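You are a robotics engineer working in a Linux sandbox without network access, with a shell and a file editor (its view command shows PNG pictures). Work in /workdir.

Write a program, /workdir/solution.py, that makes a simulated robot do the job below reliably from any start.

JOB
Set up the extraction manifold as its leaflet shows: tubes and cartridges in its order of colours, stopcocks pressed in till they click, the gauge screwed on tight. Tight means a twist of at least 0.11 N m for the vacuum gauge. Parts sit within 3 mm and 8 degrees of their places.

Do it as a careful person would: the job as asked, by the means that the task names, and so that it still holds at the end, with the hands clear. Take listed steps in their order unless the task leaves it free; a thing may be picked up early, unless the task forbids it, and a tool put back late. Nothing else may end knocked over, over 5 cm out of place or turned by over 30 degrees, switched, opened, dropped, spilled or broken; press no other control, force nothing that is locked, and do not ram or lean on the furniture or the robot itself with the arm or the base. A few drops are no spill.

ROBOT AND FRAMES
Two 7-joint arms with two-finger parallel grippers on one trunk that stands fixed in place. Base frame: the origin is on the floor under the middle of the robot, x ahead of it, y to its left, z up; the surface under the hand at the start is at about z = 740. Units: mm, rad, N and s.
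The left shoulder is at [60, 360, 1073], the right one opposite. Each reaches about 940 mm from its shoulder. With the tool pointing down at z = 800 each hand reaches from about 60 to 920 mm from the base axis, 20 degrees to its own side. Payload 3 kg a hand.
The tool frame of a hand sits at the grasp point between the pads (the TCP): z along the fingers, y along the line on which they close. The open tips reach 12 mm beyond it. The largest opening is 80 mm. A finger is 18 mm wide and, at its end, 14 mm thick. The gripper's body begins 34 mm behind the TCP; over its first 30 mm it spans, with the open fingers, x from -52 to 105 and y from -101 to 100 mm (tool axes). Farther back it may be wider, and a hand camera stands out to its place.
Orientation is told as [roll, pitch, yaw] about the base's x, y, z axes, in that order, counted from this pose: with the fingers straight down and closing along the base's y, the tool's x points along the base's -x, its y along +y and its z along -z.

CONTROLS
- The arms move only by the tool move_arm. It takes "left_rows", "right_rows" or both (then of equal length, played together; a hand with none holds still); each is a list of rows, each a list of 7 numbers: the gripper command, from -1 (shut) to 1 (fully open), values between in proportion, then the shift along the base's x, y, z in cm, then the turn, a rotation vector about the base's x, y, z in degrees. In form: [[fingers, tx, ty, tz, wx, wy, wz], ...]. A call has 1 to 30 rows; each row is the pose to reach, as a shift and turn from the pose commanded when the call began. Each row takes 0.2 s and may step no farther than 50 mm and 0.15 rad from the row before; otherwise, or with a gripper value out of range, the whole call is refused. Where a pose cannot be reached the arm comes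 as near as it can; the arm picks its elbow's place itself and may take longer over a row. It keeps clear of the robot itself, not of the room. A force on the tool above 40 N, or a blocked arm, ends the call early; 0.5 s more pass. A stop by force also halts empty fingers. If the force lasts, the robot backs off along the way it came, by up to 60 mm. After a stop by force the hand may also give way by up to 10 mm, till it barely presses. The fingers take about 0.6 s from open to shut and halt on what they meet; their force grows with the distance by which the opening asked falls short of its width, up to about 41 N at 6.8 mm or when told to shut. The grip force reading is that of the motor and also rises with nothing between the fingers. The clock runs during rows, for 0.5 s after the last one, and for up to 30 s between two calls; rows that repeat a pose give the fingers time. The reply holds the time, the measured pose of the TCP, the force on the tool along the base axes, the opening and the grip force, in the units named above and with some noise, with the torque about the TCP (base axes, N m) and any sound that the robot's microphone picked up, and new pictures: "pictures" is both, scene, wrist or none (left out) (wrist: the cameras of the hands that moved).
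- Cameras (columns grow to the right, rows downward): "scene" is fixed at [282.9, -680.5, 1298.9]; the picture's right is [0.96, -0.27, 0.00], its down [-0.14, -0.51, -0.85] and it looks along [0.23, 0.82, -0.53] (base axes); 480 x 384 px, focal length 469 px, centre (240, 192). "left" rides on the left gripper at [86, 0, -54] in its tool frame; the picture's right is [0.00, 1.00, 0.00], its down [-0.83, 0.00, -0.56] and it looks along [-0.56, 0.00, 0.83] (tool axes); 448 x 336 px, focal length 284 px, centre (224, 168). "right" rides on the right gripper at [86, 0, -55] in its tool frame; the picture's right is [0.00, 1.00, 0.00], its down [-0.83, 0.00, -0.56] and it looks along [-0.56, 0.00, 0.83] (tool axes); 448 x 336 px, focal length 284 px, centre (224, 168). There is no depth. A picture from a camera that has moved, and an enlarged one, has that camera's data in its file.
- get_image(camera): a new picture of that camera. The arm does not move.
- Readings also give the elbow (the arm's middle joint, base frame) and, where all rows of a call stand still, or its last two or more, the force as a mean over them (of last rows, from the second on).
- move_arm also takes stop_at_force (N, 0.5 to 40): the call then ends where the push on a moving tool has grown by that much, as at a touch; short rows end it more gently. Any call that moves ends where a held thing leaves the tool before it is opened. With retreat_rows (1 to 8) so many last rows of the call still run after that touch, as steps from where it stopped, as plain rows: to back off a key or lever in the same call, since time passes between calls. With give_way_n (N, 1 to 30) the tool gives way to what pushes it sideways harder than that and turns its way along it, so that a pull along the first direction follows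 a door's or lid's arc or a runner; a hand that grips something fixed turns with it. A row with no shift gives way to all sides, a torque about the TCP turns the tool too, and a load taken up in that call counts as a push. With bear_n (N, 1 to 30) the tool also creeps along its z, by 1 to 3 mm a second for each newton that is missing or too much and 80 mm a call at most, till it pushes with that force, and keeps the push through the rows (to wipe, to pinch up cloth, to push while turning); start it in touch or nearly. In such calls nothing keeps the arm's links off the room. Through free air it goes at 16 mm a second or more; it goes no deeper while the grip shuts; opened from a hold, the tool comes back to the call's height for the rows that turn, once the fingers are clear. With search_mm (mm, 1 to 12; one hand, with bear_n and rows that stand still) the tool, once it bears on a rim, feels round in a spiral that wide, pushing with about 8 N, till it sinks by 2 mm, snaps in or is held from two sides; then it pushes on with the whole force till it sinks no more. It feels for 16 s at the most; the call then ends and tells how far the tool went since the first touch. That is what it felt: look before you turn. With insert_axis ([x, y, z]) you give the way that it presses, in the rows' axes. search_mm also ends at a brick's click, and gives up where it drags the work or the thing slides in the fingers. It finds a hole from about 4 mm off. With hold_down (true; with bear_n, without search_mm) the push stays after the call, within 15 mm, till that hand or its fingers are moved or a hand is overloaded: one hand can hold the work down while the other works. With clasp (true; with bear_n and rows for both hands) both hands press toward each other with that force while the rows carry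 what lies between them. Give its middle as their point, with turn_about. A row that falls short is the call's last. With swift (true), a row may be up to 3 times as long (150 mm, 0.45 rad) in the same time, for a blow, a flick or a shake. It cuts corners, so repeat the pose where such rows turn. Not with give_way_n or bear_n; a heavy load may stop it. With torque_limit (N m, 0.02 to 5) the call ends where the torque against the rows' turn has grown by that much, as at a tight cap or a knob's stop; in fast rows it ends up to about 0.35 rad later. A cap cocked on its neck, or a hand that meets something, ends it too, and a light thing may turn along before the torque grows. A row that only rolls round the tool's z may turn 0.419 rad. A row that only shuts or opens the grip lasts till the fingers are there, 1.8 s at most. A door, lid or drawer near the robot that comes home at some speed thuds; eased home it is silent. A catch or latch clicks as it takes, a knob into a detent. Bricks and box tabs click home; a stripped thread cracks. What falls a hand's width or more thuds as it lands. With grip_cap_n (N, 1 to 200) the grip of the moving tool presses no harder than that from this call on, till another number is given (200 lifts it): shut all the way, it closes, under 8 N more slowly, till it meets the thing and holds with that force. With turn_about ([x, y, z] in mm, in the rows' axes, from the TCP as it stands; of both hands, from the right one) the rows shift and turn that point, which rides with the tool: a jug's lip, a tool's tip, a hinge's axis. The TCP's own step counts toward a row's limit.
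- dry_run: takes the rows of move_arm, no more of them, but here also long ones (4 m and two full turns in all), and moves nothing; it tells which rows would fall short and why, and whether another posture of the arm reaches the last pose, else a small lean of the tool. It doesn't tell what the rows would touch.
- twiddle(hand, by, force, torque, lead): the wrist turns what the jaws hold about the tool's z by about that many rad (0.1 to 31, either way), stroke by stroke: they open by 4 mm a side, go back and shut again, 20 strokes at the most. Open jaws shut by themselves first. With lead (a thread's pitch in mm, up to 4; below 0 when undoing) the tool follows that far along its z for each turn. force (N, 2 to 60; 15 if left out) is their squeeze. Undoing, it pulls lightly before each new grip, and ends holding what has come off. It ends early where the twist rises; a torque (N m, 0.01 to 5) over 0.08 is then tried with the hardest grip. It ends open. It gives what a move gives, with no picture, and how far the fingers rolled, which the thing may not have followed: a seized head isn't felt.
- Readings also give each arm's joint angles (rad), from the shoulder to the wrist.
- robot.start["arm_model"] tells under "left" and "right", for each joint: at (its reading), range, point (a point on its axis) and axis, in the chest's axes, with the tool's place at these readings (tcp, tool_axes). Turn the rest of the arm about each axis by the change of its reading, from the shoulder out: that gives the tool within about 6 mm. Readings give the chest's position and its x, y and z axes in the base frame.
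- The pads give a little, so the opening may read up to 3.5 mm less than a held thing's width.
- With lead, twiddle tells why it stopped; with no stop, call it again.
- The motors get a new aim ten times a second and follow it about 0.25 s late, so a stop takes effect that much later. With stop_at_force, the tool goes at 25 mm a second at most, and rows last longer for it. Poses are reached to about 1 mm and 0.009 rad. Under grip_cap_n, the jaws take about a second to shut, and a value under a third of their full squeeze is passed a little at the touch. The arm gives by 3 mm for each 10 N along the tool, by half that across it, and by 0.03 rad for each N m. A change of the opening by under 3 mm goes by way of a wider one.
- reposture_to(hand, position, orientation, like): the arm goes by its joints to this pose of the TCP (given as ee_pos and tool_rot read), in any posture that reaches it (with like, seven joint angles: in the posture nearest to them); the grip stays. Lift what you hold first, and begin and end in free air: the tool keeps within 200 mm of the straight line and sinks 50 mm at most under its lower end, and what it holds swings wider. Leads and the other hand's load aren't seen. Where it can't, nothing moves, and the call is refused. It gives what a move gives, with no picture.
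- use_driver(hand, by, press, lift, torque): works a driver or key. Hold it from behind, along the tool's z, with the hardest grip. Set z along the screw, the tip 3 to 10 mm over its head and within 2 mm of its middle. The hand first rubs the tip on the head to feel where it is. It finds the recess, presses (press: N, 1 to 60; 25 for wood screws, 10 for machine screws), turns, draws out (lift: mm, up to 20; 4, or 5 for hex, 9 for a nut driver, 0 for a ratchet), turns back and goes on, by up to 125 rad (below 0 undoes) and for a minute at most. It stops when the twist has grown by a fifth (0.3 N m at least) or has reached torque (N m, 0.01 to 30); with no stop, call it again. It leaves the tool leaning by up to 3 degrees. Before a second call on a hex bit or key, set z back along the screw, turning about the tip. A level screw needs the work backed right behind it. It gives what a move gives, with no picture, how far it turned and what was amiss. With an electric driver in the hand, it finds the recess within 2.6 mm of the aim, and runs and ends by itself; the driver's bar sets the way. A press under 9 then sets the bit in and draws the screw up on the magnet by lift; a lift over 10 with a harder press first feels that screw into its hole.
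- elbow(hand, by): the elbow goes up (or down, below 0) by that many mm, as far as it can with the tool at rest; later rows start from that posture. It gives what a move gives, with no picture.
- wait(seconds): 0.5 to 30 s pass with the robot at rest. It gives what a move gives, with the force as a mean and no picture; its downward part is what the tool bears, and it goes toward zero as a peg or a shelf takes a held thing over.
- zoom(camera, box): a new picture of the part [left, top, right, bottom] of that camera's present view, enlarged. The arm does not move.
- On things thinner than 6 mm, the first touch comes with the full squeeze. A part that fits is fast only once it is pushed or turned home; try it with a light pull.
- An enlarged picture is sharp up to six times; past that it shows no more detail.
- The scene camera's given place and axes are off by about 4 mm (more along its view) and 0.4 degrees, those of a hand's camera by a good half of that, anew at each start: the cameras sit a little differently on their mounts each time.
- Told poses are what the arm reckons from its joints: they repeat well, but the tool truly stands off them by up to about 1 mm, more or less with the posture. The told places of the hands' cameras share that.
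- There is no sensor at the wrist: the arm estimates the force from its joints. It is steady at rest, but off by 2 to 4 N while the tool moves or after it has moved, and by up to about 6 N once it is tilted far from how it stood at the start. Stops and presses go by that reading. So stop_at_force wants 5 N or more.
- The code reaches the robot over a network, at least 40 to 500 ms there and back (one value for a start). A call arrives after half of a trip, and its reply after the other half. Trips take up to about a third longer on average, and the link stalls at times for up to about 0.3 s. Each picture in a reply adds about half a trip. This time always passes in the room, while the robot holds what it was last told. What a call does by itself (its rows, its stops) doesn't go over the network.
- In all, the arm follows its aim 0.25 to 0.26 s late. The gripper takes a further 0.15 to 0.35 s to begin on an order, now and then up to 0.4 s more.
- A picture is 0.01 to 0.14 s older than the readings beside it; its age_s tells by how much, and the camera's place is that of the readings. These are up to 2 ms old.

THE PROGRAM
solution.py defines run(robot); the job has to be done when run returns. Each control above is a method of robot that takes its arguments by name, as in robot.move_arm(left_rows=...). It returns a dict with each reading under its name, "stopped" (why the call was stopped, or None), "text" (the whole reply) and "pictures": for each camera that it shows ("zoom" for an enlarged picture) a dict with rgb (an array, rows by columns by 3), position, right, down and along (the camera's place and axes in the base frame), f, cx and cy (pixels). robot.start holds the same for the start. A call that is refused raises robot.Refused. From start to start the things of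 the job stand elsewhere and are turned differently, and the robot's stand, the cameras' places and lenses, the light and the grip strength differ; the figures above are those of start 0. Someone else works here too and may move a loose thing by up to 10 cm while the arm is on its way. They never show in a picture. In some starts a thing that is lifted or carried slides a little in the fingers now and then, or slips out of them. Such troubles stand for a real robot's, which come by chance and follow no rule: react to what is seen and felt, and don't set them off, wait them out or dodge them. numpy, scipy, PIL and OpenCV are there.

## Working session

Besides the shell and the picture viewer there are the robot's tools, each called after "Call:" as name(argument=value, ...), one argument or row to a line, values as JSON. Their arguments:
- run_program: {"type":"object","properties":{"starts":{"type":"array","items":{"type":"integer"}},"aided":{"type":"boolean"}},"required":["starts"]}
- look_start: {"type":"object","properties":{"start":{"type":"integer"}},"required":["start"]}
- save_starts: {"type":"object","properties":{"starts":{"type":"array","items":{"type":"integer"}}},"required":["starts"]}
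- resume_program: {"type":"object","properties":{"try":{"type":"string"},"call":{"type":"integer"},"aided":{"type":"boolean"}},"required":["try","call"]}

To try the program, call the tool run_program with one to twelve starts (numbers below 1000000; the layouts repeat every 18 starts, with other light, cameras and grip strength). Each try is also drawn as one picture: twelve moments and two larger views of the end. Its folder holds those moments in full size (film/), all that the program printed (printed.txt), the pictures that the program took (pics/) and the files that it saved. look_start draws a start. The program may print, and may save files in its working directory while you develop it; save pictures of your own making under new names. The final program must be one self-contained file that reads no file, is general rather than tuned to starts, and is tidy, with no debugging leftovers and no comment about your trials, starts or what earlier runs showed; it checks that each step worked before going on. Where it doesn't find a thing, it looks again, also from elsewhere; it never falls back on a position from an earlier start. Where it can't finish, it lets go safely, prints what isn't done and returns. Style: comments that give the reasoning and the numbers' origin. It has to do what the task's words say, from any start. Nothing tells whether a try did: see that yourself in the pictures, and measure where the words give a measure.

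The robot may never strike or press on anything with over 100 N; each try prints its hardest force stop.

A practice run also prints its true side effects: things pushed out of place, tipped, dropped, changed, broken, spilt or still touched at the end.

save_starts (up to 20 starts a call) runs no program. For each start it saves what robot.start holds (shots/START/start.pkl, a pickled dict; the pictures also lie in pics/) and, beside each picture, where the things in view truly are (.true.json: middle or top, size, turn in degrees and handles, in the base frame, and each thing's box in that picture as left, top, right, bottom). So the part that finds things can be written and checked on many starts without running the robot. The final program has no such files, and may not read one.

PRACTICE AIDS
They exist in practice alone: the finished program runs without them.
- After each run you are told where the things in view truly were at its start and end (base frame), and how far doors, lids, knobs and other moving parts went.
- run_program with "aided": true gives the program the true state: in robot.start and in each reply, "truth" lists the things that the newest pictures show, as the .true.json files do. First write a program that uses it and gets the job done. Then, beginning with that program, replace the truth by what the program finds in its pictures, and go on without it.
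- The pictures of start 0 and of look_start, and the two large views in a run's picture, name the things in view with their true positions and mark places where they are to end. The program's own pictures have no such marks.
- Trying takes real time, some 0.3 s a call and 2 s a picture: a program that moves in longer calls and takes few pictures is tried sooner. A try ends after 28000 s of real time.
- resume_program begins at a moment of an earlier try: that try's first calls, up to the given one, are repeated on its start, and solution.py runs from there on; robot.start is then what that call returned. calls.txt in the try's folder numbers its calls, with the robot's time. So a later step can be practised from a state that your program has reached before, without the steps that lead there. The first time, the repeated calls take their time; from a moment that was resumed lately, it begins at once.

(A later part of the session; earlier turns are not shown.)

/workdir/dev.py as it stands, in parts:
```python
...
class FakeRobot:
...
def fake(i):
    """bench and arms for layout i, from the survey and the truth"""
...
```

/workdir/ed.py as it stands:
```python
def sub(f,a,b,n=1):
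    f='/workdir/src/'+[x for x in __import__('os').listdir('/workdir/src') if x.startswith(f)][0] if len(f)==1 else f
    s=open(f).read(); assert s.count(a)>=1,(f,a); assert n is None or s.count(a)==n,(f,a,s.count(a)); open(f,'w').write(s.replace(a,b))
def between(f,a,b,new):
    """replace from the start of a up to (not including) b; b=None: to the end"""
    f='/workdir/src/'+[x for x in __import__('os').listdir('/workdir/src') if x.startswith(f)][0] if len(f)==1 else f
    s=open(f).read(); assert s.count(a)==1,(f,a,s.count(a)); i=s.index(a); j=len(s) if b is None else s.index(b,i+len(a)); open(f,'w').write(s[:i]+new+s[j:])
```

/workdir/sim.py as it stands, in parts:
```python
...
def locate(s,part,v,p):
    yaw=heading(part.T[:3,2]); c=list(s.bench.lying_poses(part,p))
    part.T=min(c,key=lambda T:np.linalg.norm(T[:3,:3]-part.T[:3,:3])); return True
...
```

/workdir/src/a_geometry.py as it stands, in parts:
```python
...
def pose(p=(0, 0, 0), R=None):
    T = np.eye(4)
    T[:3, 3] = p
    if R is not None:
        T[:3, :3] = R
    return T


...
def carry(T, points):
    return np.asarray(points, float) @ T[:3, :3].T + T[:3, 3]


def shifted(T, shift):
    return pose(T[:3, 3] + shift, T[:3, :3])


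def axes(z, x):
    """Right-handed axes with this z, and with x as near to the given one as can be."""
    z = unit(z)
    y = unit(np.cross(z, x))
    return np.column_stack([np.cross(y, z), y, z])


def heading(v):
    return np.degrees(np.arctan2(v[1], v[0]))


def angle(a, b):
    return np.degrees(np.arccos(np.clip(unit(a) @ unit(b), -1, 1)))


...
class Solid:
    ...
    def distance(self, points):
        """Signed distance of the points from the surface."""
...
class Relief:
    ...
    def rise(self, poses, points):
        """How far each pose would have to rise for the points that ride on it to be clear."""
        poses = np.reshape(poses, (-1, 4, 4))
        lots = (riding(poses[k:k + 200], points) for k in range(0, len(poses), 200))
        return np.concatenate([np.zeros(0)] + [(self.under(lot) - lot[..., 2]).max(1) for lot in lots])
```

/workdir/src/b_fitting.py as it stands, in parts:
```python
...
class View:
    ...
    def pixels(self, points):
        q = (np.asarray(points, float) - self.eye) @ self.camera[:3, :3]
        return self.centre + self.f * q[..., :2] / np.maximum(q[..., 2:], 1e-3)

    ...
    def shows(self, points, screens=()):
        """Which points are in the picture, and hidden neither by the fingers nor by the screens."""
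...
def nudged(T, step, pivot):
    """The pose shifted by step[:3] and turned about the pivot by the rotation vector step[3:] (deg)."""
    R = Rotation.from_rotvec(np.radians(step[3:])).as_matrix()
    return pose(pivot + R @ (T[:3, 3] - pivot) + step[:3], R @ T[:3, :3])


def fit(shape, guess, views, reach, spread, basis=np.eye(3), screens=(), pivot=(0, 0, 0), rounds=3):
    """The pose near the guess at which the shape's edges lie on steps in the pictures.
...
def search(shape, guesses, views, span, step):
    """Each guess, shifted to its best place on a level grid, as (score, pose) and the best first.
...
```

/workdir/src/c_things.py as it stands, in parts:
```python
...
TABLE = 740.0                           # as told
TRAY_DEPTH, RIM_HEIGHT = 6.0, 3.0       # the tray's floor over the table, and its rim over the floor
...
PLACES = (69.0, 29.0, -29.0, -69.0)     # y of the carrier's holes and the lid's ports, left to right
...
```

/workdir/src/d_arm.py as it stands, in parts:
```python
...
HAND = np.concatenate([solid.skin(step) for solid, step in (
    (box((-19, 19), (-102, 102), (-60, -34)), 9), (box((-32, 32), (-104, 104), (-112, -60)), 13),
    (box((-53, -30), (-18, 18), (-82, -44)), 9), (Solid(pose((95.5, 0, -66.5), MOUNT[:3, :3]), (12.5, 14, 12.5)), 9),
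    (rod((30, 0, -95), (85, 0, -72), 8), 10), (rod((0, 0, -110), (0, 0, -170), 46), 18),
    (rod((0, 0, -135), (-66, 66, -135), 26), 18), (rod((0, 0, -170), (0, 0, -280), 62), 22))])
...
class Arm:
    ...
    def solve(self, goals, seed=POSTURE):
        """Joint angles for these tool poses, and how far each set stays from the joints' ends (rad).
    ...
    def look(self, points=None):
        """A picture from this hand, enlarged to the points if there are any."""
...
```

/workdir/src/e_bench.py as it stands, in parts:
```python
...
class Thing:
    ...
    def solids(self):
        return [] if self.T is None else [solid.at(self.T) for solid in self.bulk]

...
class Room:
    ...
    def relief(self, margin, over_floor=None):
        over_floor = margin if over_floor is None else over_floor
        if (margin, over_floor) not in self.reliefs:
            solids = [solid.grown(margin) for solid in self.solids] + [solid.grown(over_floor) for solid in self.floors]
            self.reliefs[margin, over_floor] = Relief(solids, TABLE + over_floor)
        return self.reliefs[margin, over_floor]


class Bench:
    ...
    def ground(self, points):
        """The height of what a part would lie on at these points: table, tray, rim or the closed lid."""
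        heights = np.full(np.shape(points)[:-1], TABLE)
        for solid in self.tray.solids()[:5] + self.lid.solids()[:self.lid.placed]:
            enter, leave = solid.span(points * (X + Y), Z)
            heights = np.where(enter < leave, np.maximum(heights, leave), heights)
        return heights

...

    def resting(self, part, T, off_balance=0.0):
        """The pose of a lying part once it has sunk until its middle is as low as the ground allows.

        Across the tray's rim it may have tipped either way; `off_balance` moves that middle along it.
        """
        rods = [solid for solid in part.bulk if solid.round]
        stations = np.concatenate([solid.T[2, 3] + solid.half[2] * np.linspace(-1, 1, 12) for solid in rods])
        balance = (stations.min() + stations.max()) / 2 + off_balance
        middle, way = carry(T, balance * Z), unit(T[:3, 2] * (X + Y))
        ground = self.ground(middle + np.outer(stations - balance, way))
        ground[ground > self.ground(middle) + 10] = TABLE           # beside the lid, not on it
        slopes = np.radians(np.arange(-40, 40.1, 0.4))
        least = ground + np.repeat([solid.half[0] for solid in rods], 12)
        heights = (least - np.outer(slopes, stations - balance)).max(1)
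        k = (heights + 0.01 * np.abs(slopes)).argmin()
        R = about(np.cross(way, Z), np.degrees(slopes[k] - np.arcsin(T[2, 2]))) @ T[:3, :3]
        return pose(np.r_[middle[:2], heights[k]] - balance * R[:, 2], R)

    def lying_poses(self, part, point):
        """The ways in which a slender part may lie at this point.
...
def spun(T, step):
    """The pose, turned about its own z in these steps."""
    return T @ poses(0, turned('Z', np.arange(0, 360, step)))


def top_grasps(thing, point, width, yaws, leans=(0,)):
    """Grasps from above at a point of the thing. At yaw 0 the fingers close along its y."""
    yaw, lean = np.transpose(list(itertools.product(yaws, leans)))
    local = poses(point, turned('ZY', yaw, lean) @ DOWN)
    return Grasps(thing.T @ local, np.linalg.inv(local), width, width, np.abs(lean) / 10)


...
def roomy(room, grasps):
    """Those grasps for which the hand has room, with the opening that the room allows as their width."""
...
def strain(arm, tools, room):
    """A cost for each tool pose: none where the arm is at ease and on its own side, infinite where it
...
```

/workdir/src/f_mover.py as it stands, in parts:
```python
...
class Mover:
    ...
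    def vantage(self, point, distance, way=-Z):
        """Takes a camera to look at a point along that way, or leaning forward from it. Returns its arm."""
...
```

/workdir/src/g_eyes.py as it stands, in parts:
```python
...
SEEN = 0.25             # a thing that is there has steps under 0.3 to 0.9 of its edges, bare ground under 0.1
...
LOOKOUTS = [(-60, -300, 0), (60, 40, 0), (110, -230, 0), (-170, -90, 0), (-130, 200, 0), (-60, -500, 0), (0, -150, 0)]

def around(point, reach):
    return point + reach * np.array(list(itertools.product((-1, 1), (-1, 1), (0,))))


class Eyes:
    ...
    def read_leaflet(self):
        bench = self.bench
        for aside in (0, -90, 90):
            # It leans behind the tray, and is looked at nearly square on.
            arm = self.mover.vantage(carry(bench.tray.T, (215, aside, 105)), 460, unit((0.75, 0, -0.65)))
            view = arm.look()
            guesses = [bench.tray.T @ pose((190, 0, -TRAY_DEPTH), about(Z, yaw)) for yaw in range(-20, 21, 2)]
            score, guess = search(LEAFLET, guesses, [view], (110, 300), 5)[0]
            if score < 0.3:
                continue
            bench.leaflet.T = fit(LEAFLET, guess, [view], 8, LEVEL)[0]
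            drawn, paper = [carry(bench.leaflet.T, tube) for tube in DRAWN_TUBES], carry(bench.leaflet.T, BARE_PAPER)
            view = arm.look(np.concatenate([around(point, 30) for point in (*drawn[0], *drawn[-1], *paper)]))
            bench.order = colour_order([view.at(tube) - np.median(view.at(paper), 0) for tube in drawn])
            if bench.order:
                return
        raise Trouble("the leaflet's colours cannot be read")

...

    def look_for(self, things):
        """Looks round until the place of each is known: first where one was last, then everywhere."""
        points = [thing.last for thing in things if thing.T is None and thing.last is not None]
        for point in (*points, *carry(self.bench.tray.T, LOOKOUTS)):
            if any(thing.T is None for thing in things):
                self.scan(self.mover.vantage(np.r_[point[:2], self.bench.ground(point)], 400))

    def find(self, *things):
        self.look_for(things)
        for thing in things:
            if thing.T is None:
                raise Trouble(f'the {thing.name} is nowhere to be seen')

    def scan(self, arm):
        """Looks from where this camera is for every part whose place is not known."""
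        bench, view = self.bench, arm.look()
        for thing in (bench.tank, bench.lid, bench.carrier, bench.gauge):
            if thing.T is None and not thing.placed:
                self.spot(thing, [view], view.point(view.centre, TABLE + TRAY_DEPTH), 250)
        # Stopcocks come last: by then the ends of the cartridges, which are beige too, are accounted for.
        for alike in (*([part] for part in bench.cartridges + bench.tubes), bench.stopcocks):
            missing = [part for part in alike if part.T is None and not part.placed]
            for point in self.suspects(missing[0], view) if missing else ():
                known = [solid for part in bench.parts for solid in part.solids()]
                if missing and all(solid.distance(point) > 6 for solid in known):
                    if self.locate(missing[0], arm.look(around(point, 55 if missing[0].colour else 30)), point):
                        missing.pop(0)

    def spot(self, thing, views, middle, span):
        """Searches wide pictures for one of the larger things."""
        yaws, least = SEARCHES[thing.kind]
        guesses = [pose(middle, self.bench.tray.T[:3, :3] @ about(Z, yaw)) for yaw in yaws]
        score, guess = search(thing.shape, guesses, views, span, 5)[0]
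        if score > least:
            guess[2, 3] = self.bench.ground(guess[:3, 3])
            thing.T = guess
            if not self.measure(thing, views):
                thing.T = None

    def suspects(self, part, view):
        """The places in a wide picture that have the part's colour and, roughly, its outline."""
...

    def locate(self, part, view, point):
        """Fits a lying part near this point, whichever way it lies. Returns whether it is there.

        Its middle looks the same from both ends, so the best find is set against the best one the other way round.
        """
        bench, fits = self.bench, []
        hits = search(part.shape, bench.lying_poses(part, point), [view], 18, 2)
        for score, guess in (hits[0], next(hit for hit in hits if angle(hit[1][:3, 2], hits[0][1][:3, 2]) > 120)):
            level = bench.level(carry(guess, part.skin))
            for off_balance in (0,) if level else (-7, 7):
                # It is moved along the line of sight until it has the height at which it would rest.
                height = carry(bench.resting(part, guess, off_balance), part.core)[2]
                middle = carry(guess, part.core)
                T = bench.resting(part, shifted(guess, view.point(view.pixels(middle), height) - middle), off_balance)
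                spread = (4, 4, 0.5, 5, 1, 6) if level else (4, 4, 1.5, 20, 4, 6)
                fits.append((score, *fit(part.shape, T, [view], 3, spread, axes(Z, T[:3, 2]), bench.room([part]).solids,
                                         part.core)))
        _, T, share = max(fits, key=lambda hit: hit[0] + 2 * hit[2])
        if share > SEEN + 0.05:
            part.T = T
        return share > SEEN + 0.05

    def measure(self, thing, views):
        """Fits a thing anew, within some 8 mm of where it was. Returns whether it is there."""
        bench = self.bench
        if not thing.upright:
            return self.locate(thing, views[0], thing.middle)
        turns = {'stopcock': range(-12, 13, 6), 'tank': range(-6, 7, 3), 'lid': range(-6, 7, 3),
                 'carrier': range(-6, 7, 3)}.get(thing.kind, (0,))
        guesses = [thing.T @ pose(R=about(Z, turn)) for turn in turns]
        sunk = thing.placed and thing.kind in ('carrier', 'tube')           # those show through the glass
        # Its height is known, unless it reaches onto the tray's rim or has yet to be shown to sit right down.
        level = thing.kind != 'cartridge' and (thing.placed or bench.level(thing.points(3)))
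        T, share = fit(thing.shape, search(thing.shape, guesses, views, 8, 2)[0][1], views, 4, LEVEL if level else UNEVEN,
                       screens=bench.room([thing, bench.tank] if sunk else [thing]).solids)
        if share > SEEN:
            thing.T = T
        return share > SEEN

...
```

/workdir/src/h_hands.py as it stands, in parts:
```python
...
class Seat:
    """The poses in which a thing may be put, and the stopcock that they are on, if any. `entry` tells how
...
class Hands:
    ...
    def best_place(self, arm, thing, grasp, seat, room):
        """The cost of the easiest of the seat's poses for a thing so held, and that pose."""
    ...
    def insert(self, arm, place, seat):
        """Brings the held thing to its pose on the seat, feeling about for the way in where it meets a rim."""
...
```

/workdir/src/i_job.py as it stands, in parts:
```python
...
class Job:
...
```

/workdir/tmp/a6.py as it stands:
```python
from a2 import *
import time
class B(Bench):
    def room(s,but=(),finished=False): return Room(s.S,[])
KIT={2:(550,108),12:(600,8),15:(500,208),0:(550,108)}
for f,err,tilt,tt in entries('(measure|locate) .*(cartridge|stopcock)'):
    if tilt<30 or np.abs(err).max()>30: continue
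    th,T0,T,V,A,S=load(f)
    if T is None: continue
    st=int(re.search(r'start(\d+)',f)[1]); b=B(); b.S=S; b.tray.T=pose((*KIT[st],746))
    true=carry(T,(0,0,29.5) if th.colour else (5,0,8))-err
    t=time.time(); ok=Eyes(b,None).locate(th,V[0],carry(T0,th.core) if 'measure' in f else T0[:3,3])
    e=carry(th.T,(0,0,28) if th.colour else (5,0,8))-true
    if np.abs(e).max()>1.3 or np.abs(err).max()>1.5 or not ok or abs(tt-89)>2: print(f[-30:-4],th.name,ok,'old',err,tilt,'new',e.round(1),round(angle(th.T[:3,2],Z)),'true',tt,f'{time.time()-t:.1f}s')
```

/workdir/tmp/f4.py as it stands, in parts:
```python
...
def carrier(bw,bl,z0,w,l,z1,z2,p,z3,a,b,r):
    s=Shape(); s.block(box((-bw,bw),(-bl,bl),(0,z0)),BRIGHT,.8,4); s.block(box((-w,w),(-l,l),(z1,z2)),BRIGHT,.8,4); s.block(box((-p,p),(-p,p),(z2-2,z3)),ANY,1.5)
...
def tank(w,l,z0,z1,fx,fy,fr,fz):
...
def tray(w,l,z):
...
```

View /workdir/tmp/a1.png

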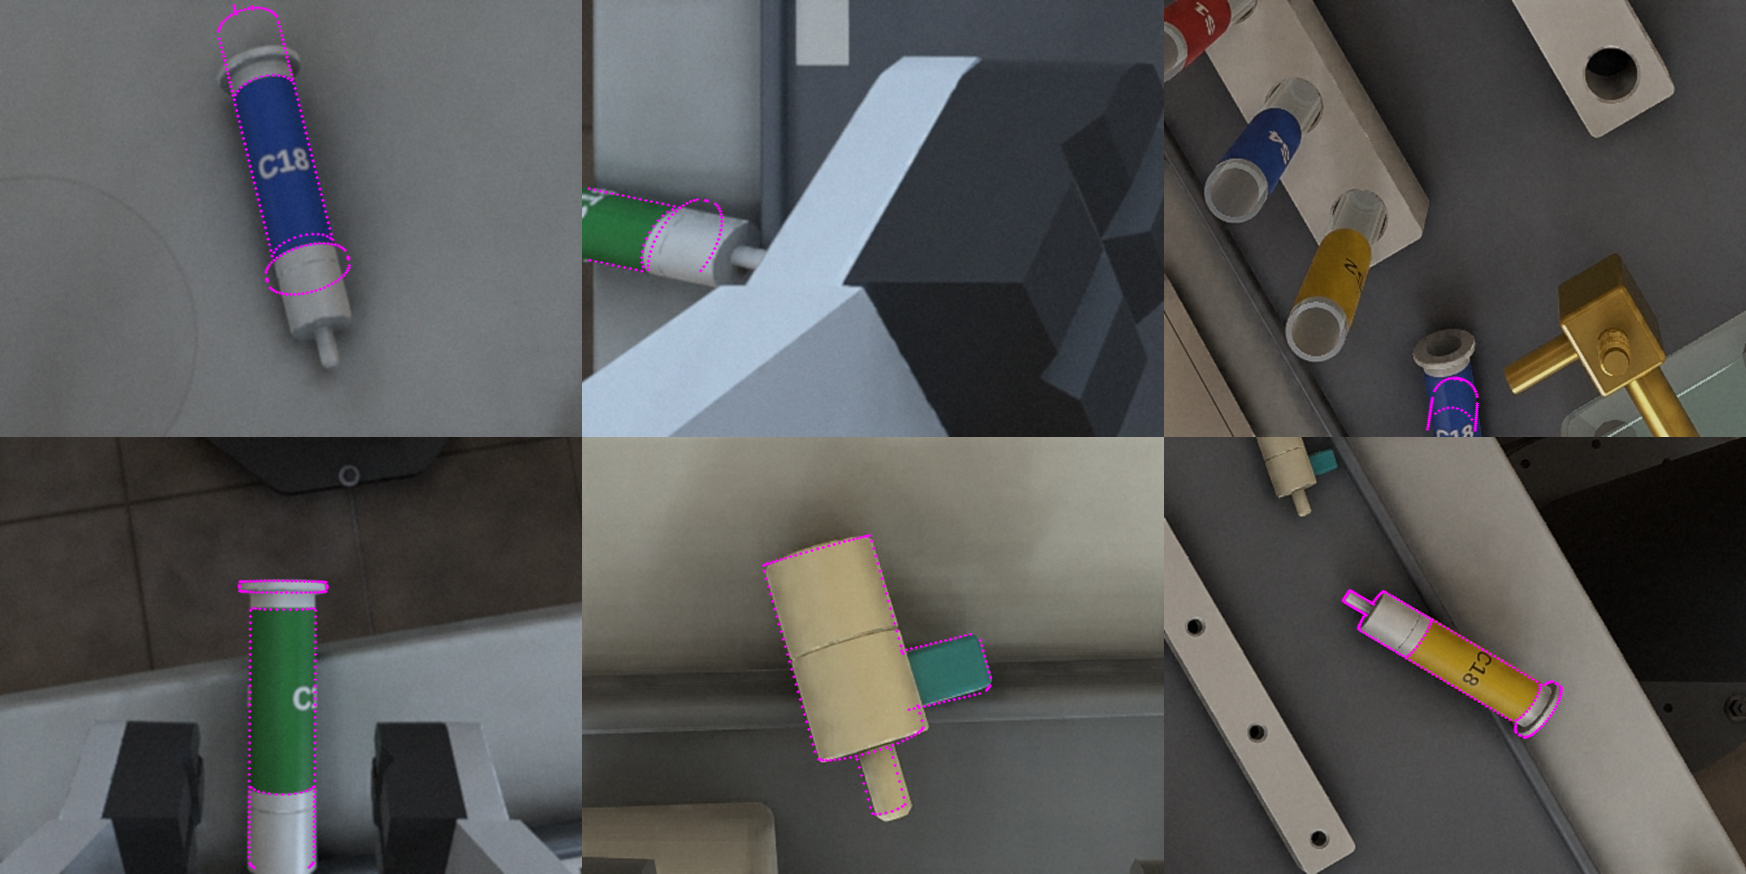

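```bash
cd /workdir && python - <<'EOF'
from ed import *
sub('e','''    def resting(self, part, T, off_balance=0.0):
        """The pose of a lying part once it has sunk until its middle is as low as the ground allows.

        Across the tray's rim it may have tipped either way; `off_balance` moves that middle along it.
        """
''','''    def resting(self, part, T):
        """The pose of a lying part once it has sunk and tipped until its middle is as low as the ground allows."""
''')
sub('e',"/ 2 + off_balance","/ 2")
between('g','    def look_for(self','    def find(','''    def look_for(self, things):
        """Looks round until the place of each is known: first where one was last, then everywhere."""
        points = [thing.last for thing in things if thing.T is None and thing.last is not None]
        for point in (*points, *carry(self.bench.tray.T, LOOKOUTS)):
            if any(thing.T is None for thing in things):
                for glimpse in self.scan(point, 400):
                    if any(thing.T is None for thing in things) and self.vacant(glimpse):
                        self.scan(glimpse, 280)

''')
between('g','    def scan(self','    def spot(','''    def vacant(self, point):
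        return all(solid.distance(point) > 6 for part in self.bench.parts for solid in part.solids())

    def scan(self, place, distance):
        """Looks down on a place for every part that is not known. Returns where some show only in part."""
        bench, glimpses = self.bench, []
        arm = self.mover.vantage(np.r_[place[:2], bench.ground(place)], distance)
        view = arm.look()
        for thing in (bench.tank, bench.lid, bench.carrier, bench.gauge):
            if thing.T is None and not thing.placed:
                self.spot(thing, [view], view.point(view.centre, TABLE + TRAY_DEPTH), 250)
        # Stopcocks come last: by then the ends of the cartridges, which are beige too, are accounted for.
        for alike in (*([part] for part in bench.cartridges + bench.tubes), bench.stopcocks):
            missing = [part for part in alike if part.T is None and not part.placed]
            reach = 55 if alike[0].colour else 30
            for point in self.suspects(missing[0], view) if missing else ():
                if not view.shows(around(point, reach / 2)).all():
                    glimpses.append(point)
                elif missing and self.vacant(point) and self.locate(missing[0], arm.look(around(point, reach)), point):
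                    missing.pop(0)
        return glimpses

''')
between('g','    def locate(self','    def measure(self','''    def locate(self, part, view, point):
        """Fits a lying part near this point, whichever way it lies. Returns whether it is there.

        Its middle looks the same from both ends, so the best find is set against the best one the
        other way round. Each is also tried a little along its axis and, on the tray's rim, tipped.
        """
        bench, screens, fits = self.bench, self.bench.room([part]).solids, []
        hits = search(part.shape, bench.lying_poses(part, point), [view], 18, 2)
        for _, guess in (hits[0], next(hit for hit in hits if angle(hit[1][:3, 2], hits[0][1][:3, 2]) > 120)):
            # It goes along the line of sight to the height at which it would rest there.
            found = carry(guess, part.core)
            middle = view.point(view.pixels(found), carry(bench.resting(part, guess), part.core)[2])
            guess = bench.resting(part, shifted(guess, middle - found))
            level, basis = bench.level(around(carry(guess, part.skin), 4)), axes(Z, guess[:3, 2])
            spread = (4, 4, 0.5, 5, 1, 6) if level else (4, 4, 1.5, 20, 5, 6)
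            for along, tip in itertools.product((-4, 0, 4), (0,) if level else (-16, -8, 0, 8, 16)):
                start = nudged(guess, np.r_[along * basis[:, 0], tip * basis[:, 1]], middle)
                T, share = fit(part.shape, start, [view], 3, spread, basis, screens, part.core)
                fits.append((T, share - abs(tip) / 1000))
        T, share = max(fits, key=lambda hit: hit[1])
        if share > SEEN + 0.05:
            part.T = T
        return share > SEEN + 0.05

''')
sub('g','''def around(point, reach):
    return point + reach * np.array(list(itertools.product((-1, 1), (-1, 1), (0,))))
''','''def around(points, reach):
    """The corners of level squares round the points."""
    corners = reach * np.array(list(itertools.product((-1, 1), (-1, 1), (0,))))
    return (np.reshape(points, (-1, 1, 3)) + corners).reshape(-1, 3)
''')
sub('g',"arm.look(np.concatenate([around(point, 30) for point in (*drawn[0], *drawn[-1], *paper)]))","arm.look(around([*drawn[0], *drawn[-1], *paper], 30))")
EOF
cd tmp && python a6.py
```

```text
ns/020_start0/v0013_locate red cartridge True old [ 2.2  2.2 -1.1] 86 new [ 0.4  1.9 -1. ] 84 true 88 0.7s
ns/020_start0/v0016_locate blue cartridge True old [-0.5  1.1 -0.3] 87 new [-0.1  1.5  0. ] 88 true 88 0.3s
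ns/020_start0/v0018_locate stopcock True old [ 0.2  0.4 -5.6] 122 new [ 0.3  1.2 -0.6] 124 true 124 1.0s
s/020_start0/v0338_measure stopcock True old [-0.4 -0.3 -0.2] 127 new [-0.4 -1.1  1.2] 122 true 123 1.1s
s/020_start0/v0352_measure stopcock True old [-0.7  0.5  0.3] 119 new [-0.7  0.5 -0. ] 119 true 120 1.0s
s/020_start12/v0014_locate red cartridge True old [ 1.4 -1.5  0. ] 89 new [ 1.3 -1.6  0.1] 89 true 88 0.3s
s/020_start12/v0015_locate yellow cartridge True old [ 1.2 -1.5 -0.2] 88 new [ 1.2 -1.5 -0.1] 87 true 88 0.3s
s/020_start12/v0016_locate blue cartridge True old [ 0.8 -2.4 -0.1] 88 new [  6.3 -24.1  -0.3] 86 true 88 0.4s
s/020_start12/v0025_locate green cartridge True old [-24.4   5.3  -0.1] 87 new [-24.9   5.9  -0. ] 88 true 96 0.7s
s/020_start12/v0145_locate stopcock True old [ 0.1 -1.3 -0.1] 90 new [ 0.1 -1.3 -0.1] 90 true 90 0.6s
s/020_start12/v0462_locate yellow cartridge True old [ 0.4 -1.4 -0.3] 87 new [ 0.4 -1.4 -0.2] 87 true 88 0.4s
/020_start12/v0482_measure green cartridge True old [-22.1   3.   -0.4] 88 new [-0.4 -0.6  0.1] 95 true 96 0.7s
s/020_start15/v0015_locate green cartridge True old [-4.7  2.5 -7. ] 97 new [-1.2  0.3  0.6] 98 true 97 0.8s
s/020_start15/v0017_locate stopcock True old [-1.1 -0.   1.6] 87 new [-0.3 -0.2 -0.3] 88 true 90 1.1s
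s/020_start15/v0023_locate stopcock True old [ 0.3  1.5 -0.3] 90 new [ 0.3  1.5 -0.3] 90 true 90 0.6s
/020_start15/v0236_measure stopcock True old [ 1.2 -0.8  1.5] 92 new [ 1.2 -0.8  1.6] 93 true 90 1.2s
/020_start15/v0313_measure green cartridge True old [-0.9 -0.6 -4.1] 95 new [-0.2 -0.1  0.7] 99 true 97 1.0s
ns/020_start2/v0013_locate yellow cartridge True old [ 0.4  2.3 -4.1] 84 new [ 0.9  2.  -2.6] 86 true 84 0.8s
ns/020_start2/v0014_locate blue cartridge False old [1.4 2.1 0. ] 88 new [ -5.2 -13.8  26. ] 0 true 88 0.6s
ns/020_start2/v0016_locate stopcock True old [ 1.4  1.4 -0.2] 90 new [1.8 1.5 0.9] 92 true 90 1.0s
ns/020_start2/v0027_locate red cartridge True old [-0.4 -1.7 -0.1] 88 new [-0.4 -1.7 -0.1] 89 true 88 0.4s
s/020_start2/v0148_measure red cartridge True old [11.6 -4.7 -0.1] 88 new [-0.1  0.3 -0.2] 88 true 88 0.4s
s/020_start2/v0150_measure red cartridge True old [11.6 -4.7 -0.1] 88 new [-0.2  0.5 -0.6] 87 true 88 0.4s
s/020_start2/v0152_measure red cartridge True old [11.6 -4.7 -0.1] 88 new [-0.5  0.4 -0.7] 88 true 88 0.4s
ns/020_start2/v0156_locate red cartridge True old [-1.5  0.  -0.1] 87 new [-1.5 -0.   0. ] 87 true 88 0.4s
s/020_start2/v0378_measure yellow cartridge True old [-0.7  0.8 -1.8] 78 new [ 0.   0.1 -0.1] 85 true 85 1.0s
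s/020_start2/v0412_measure green cartridge True old [-0.2 -0.2  0.1] 89 new [21.7 -2.2  0.5] 88 true 88 0.4s
ns/020_start2/v0426_locate green cartridge True old [ 2.3  0.1 -0.4] 87 new [ 2.3  0.  -0.4] 87 true 88 0.4s
s/020_start2/v0428_measure green cartridge True old [ 0.8  0.7 -0.8] 88 new [ 2.6 22.1  0. ] 87 true 88 0.4s
```

```bash
cd /workdir && cat > tmp/a8.py <<'EOF'
import sys; sys.path.insert(0,'/workdir')
from dev import *
b,A,s=fake(13); job=Job(FakeRobot(s['start']))
for x in (job,job.mover,job.eyes,job.hands): x.bench=b
b.home=b.tank.T; b.carrier.T=b.tank.T@pose(11*Z)
print('leaflet',(b.leaflet.T[:3,3]-b.tray.T[:3,3]).round(),heading(b.leaflet.T[:3,0]))
for tube,y in zip(b.tubes,PLACES):
    g=top_grasps(tube,99*Z,16,(90,270),(0,-8,8,-15,15)); room=b.room([tube]); r=roomy(room,g)
    print(tube.name,len(r),room.relief(4).rise(g.tools,HAND).round())
    for a in A:
        print('  ',a.name,strain(a,r.tools,room).round(1), a.solve(r.tools)[1].round(2))
        seat=Seat(spun(b.carrier.T@pose((0,y,3.6)),180),118,3)
        print('     ',np.round([job.hands.best_place(a,tube,r[k:k+1],seat,room)[0] for k in range(len(r))],1))
EOF
python tmp/a8.py
```

```text
leaflet [159.  67.  -6.] 1.1906973888469439
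red tube 8 [-47. -41. -57. -21. -50. -10.   4. -31.  17. -28.]
   left [inf inf inf inf inf inf inf inf] [-1.   -1.   -1.   -1.   -1.   -1.    0.01 -1.  ]
      [0. 0. 0. 0. 0. 0. 0. 0.]
   right [0.2 2.6 1.  0.  1.4 0.  1.7 0.2] [0.38 0.16 0.3  0.44 0.29 0.48 0.23 0.41]
      [inf inf inf inf inf inf inf inf]
yellow tube 10 [-39. -43. -32. -36. -28. -39. -44. -32. -40. -28.]
   left [inf inf inf inf inf inf inf inf inf inf] [-1. -1. -1. -1. -1. -1. -1. -1. -1. -1.]
      [0. 0. 0. 0. 0. 0. 0. 0. 0. 0.]
   right [0.  2.  0.  0.  0.8 3.1 0.  0.6 inf 0. ] [0.47 0.22 0.41 0.52 0.35 0.1  0.56 0.34 0.02 0.48]
      [inf inf inf 3.6 inf 3.6 inf inf inf inf]
green tube 10 [-39. -44. -32. -40. -28. -39. -43. -32. -36. -28.]
   left [inf inf inf inf inf inf inf inf inf inf] [-1. -1. -1. -1. -1. -1. -1. -1. -1. -1.]
      [ 0.  0.  0.  0.  0.  0. inf  0. inf  0.]
   right [0.  1.5 0.  0.  0.1 2.6 0.  0.  inf 0. ] [0.55 0.27 0.49 0.59 0.41 0.15 0.62 0.44 0.06 0.54]
      [2.2 2.2 3.4 1.2 3.4 1.2 0.4 3.2 0.4 3.2]
blue tube 10 [-39. -44. -32. -49. -28. -47. -41. -57. -21. -68.]
   left [inf inf inf inf inf inf inf inf inf inf] [-1. -1. -1. -1. -1. -1. -1. -1. -1. -1.]
      [ 0.  0.  0.  0.  0.  0. inf  0. inf  0.]
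   right [0.  0.9 0.  0.  0.  2.1 0.  0.  3.  0. ] [0.61 0.33 0.57 0.65 0.48 0.2  0.66 0.52 0.1  0.61]
      [0.6 0.6 1.7 0.1 1.7 0.1 0.1 2.4 0.1 2.4]
```

```bash
cd /workdir && ls && wc -l src/*.py && cat build.sh && cat devlog.py
```

```text
build.sh
dev.py
devlog.py
dv.py
ed.py
meas.py
mont.py
pics
runs
shots
sim.py
solution.py
src
src_020
src_old
start0
tmp
x1.py
x10.py
x11.py
x12.py
x13.py
x2.py
x3.py
x4.py
x5.py
x6.py
x7.py
x8.py
x9.py
xlib.py
  167 src/a_geometry.py
  276 src/b_fitting.py
  180 src/c_things.py
  207 src/d_arm.py
  273 src/e_bench.py
   68 src/f_mover.py
  230 src/g_eyes.py
  221 src/h_hands.py
  313 src/i_job.py
 1935 total
#!/bin/bash
# build.sh: clean program. build.sh dev [state.pkl|-] ['extra python']: with logging, optionally resuming from a saved state
cd /workdir
cat src/*.py > solution.py
if [ -n "$1" ]; then
  cat devlog.py >> solution.py
  if [ -n "$2" ] && [ "$2" != "-" ]; then echo "D.state='$(base64 -w0 $2)'" >> solution.py; fi
  if [ -n "$3" ]; then if [ -f "$3" ]; then cat "$3" >> solution.py; else echo "$3" >> solution.py; fi; fi
fi
python -c "import ast;ast.parse(open('solution.py').read())" && wc -l solution.py


# ---- development only ----
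import pickle as _pickle, time as _time, base64 as _b64, traceback as _tb
np.set_printoptions(suppress=True, precision=2, linewidth=220)
class D: calls=0; last=0; t=0; truth=[]; pics=0; state=None; skip=(); t0=_time.process_time(); out=None; bench=None
def log(*a):
    if D.out is None: D.out=open('log.txt','w')
    print(f'[{D.calls} {D.t:.0f}s]',*a,file=D.out,flush=True)
def keep(name, *things): _pickle.dump(things, open(name + '.pkl', 'wb'))
def vdump(v): return dict(rgb=v.rgb, f=v.f, cx=v.centre[0], cy=v.centre[1], camera=v.camera, clear=v.clear)
def extra(r): return [l[:150] for l in r['text'].split('\n') if l and not l.startswith(('left', 'right', 'chest', 'time', 'picture', 'zoom'))]
def say(a, what=''):
    log(f"{what} {a.name} p{a.tool[:3,3].round(1)} z{a.tool[:3,2].round(2)} F{a.reply[a.name+'_contact_force']} gap {a.gap} gf {a.reply[a.name+'_grasp_force']}")
class Spy:
    def __init__(s,r): s.r=r; s.start=r.start; s.Refused=r.Refused
    def __getattr__(s,n):
        def f(*a,**k):
            r=getattr(s.r,n)(*a,**k); D.calls+=1
            if n!='zoom': D.last=D.calls
            if n in('zoom','get_image'): D.pics+=1
            D.t=r.get('time',D.t); D.truth=r.get('truth') or D.truth
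            if n not in('zoom','get_image') and extra(r): log('     !',n,extra(r))
            return r
        return f
_C={'stopcock':(5,0,8),'cartridge':(0,0,28),'tank':(0,-29,66),'lid':(0,0,21.5),'carrier':(0,0,56),'gauge':(0,0,16),'tube':(0,0,50)}
def vs(thing,T=None):
    T=thing.T if T is None else T
    if T is None: return 'None'
    c=carry(T,_C[thing.kind]); key={'tube':'collection'}.get(thing.kind,thing.kind); L=[t for t in D.truth if key in t['name']]
    s=f'at {c.round(0)} tilt {angle(T[:3,2],Z):.0f}'
    if L:
        t=min(L,key=lambda t:np.linalg.norm(t['centre']-c)); s+=f" ERR {(c-t['centre']).round(1)} ttilt {t['tilt']}"
        if thing.kind in('tank','lid','carrier'): s+=f" dyaw {wrapped(heading(T[:3,1])-t['yaw'],180):.1f}"
    return s
def wrap(cls,name):
    def deco(g):
        f=getattr(cls,name); setattr(cls,name,lambda self,*a,**k:g(f,self,*a,**k))
    return deco
_fit=fit; _shares=[]
def fit(*a,**k):
    T,q=_fit(*a,**k); _shares.append(round(q,2)); return T,q
def _views(tag,thing,views,T0):
    keep(f'v{D.calls:04d}_{tag}',thing.kind,thing.colour,T0,thing.T,[vdump(v) for v in views],[(a.white,a.tool,a.grip) for a in D.arms],[(s.T,s.half,s.round) for s in D.bench.room([thing]).solids])
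@wrap(Eyes,'measure')
def _(f,self,thing,views):
    T0=thing.T; _shares.clear(); r=f(self,thing,views); _views('measure',thing,views,T0)
    log(f'  measure {thing.name} {_shares} moved {(thing.T-T0)[:3,3].round(1)} {np.degrees(rotvec(thing.T[:3,:3]@T0[:3,:3].T)).round(0)}',vs(thing)); return r
@wrap(Eyes,'locate')
def _(f,self,thing,view,point):
    _shares.clear(); r=f(self,thing,view,point); _views('locate',thing,[view],pose(point)); log(f'  locate {thing.name} {_shares} p {point.round(0)}',vs(thing)); return r
@wrap(Eyes,'measure_grip')
def _(f,self,arm):
    th=arm.load; T0=th.T; _shares.clear(); look=arm.look; V=[]
    arm.look=lambda *a:(V.append(look(*a)),V[-1])[1]
    f(self,arm); del arm.look; _views('grip',th,V,T0); R=arm.tool[:3,:3].T
    log(f'  grip {th.name} {_shares} slid {(R@(carry(th.T,th.core)-carry(T0,th.core))).round(1)} {np.degrees(R@rotvec(th.T[:3,:3]@T0[:3,:3].T)).round(0)}',vs(th))
@wrap(Hands,'plan')
def _(f,self,thing,grasps,seat=None,arm=None,room=None):
    p=f(self,thing,grasps,seat,arm,room)
    if arm and p.arm: g=p.grasp; log(f'  grasp {thing.name} {arm.name} cost {p.cost:.1f} toolz {g.tools[0][:3,2].round(2)} w {g.widths[0]:.0f} axis {g.grips[0][:3,2].round(2)} at {g.grips[0][:3,3].round(1)}')
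    return p
@wrap(Hands,'pick')
def _(f,self,thing,*a):
    log('PICK',thing.name); r=f(self,thing,*a); say(r[0],'  holds'); return r
@wrap(Hands,'lower')
def _(f,self,arm,place,force,step):
    th=arm.load; r=f(self,arm,place,force,step); say(arm,f'  lower {th.name} off {(th.T-place)[:3,3].round(1)}'); return r
@wrap(Hands,'shift')
def _(f,self,part):
    log('SHIFT',part.name); return f(self,part)
@wrap(Arm,'swing')
def _(f,self,*a):
    log('  swing',self.name); return f(self,*a)
@wrap(Hands,'recover')
def _(f,self):
    log('TROUBLE',_tb.format_exc().strip().split('\n')[-1]); return f(self)
def _things(b): return [b.tray,b.leaflet,b.tank,*b.parts]
@wrap(Job,'attempt')
def _(f,self,step,*a):
    b=self.bench; name=step.__name__; key=(name,)+tuple(getattr(x,'colour',x) for x in a if not isinstance(x,(dict,list)))
    if name in D.skip: return None
    if name not in('move_tank','free'):
        if key in self.done: return None if self.done[key] is None else b.parts[self.done[key]]
        keep(f'state{D.last:04d}',dict(things=[(t.T,t.last,t.placed) for t in _things(b)],order=b.order,home=b.home,seed=self.hands.seed,done=self.done,
            arms=[(x.mount,x.white,x.opening,x in self.mover.parked) for x in self.mover.arms],calls=D.last))
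    log('STEP',*key,f'state{D.last} cpu {_time.process_time()-D.t0:.0f} pics {D.pics}')
    r=f(self,step,*a)
    if name not in('move_tank','free'): self.done[key]=None if r is None else b.parts.index(r)
    return r
@wrap(Job,'clear_round_tank')
def _(f,self):
    if not self.bench.lid.placed and 'cleared' not in self.done: f(self); self.done['cleared']=None
@wrap(Job,'__init__')
def _(f,self,robot):
    if D.state:
        r=robot.get_image(camera='left'); robot.start=dict(robot.start,pictures={'left':r['pictures']['left'],'right':robot.get_image(camera='right')['pictures']['right']})
    f(self,robot); self.done={}; D.bench=self.bench; D.arms=self.mover.arms
    if D.state:
        s=_pickle.loads(_b64.b64decode(D.state))[0]; b=self.bench
        for t,x in zip(_things(b),s['things']): t.T,t.last,t.placed=x
        b.order,b.home,self.hands.seed,self.done=s['order'],s['home'],s['seed'],s['done']; D.calls+=s['calls']
        for a,x in zip(self.mover.arms,s['arms']):
            a.mount,a.white,a.opening=x[:3]
            if x[3]: self.mover.parked.add(a)
        self.eyes.survey=lambda:None
_run=run
def run(robot):
    try: _run(Spy(robot))
    except Exception: log(_tb.format_exc()); print(_tb.format_exc()[-700:])
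    print(f'robot {D.t:.0f}s cpu {_time.process_time()-D.t0:.0f}s calls {D.calls} pics {D.pics}')
```

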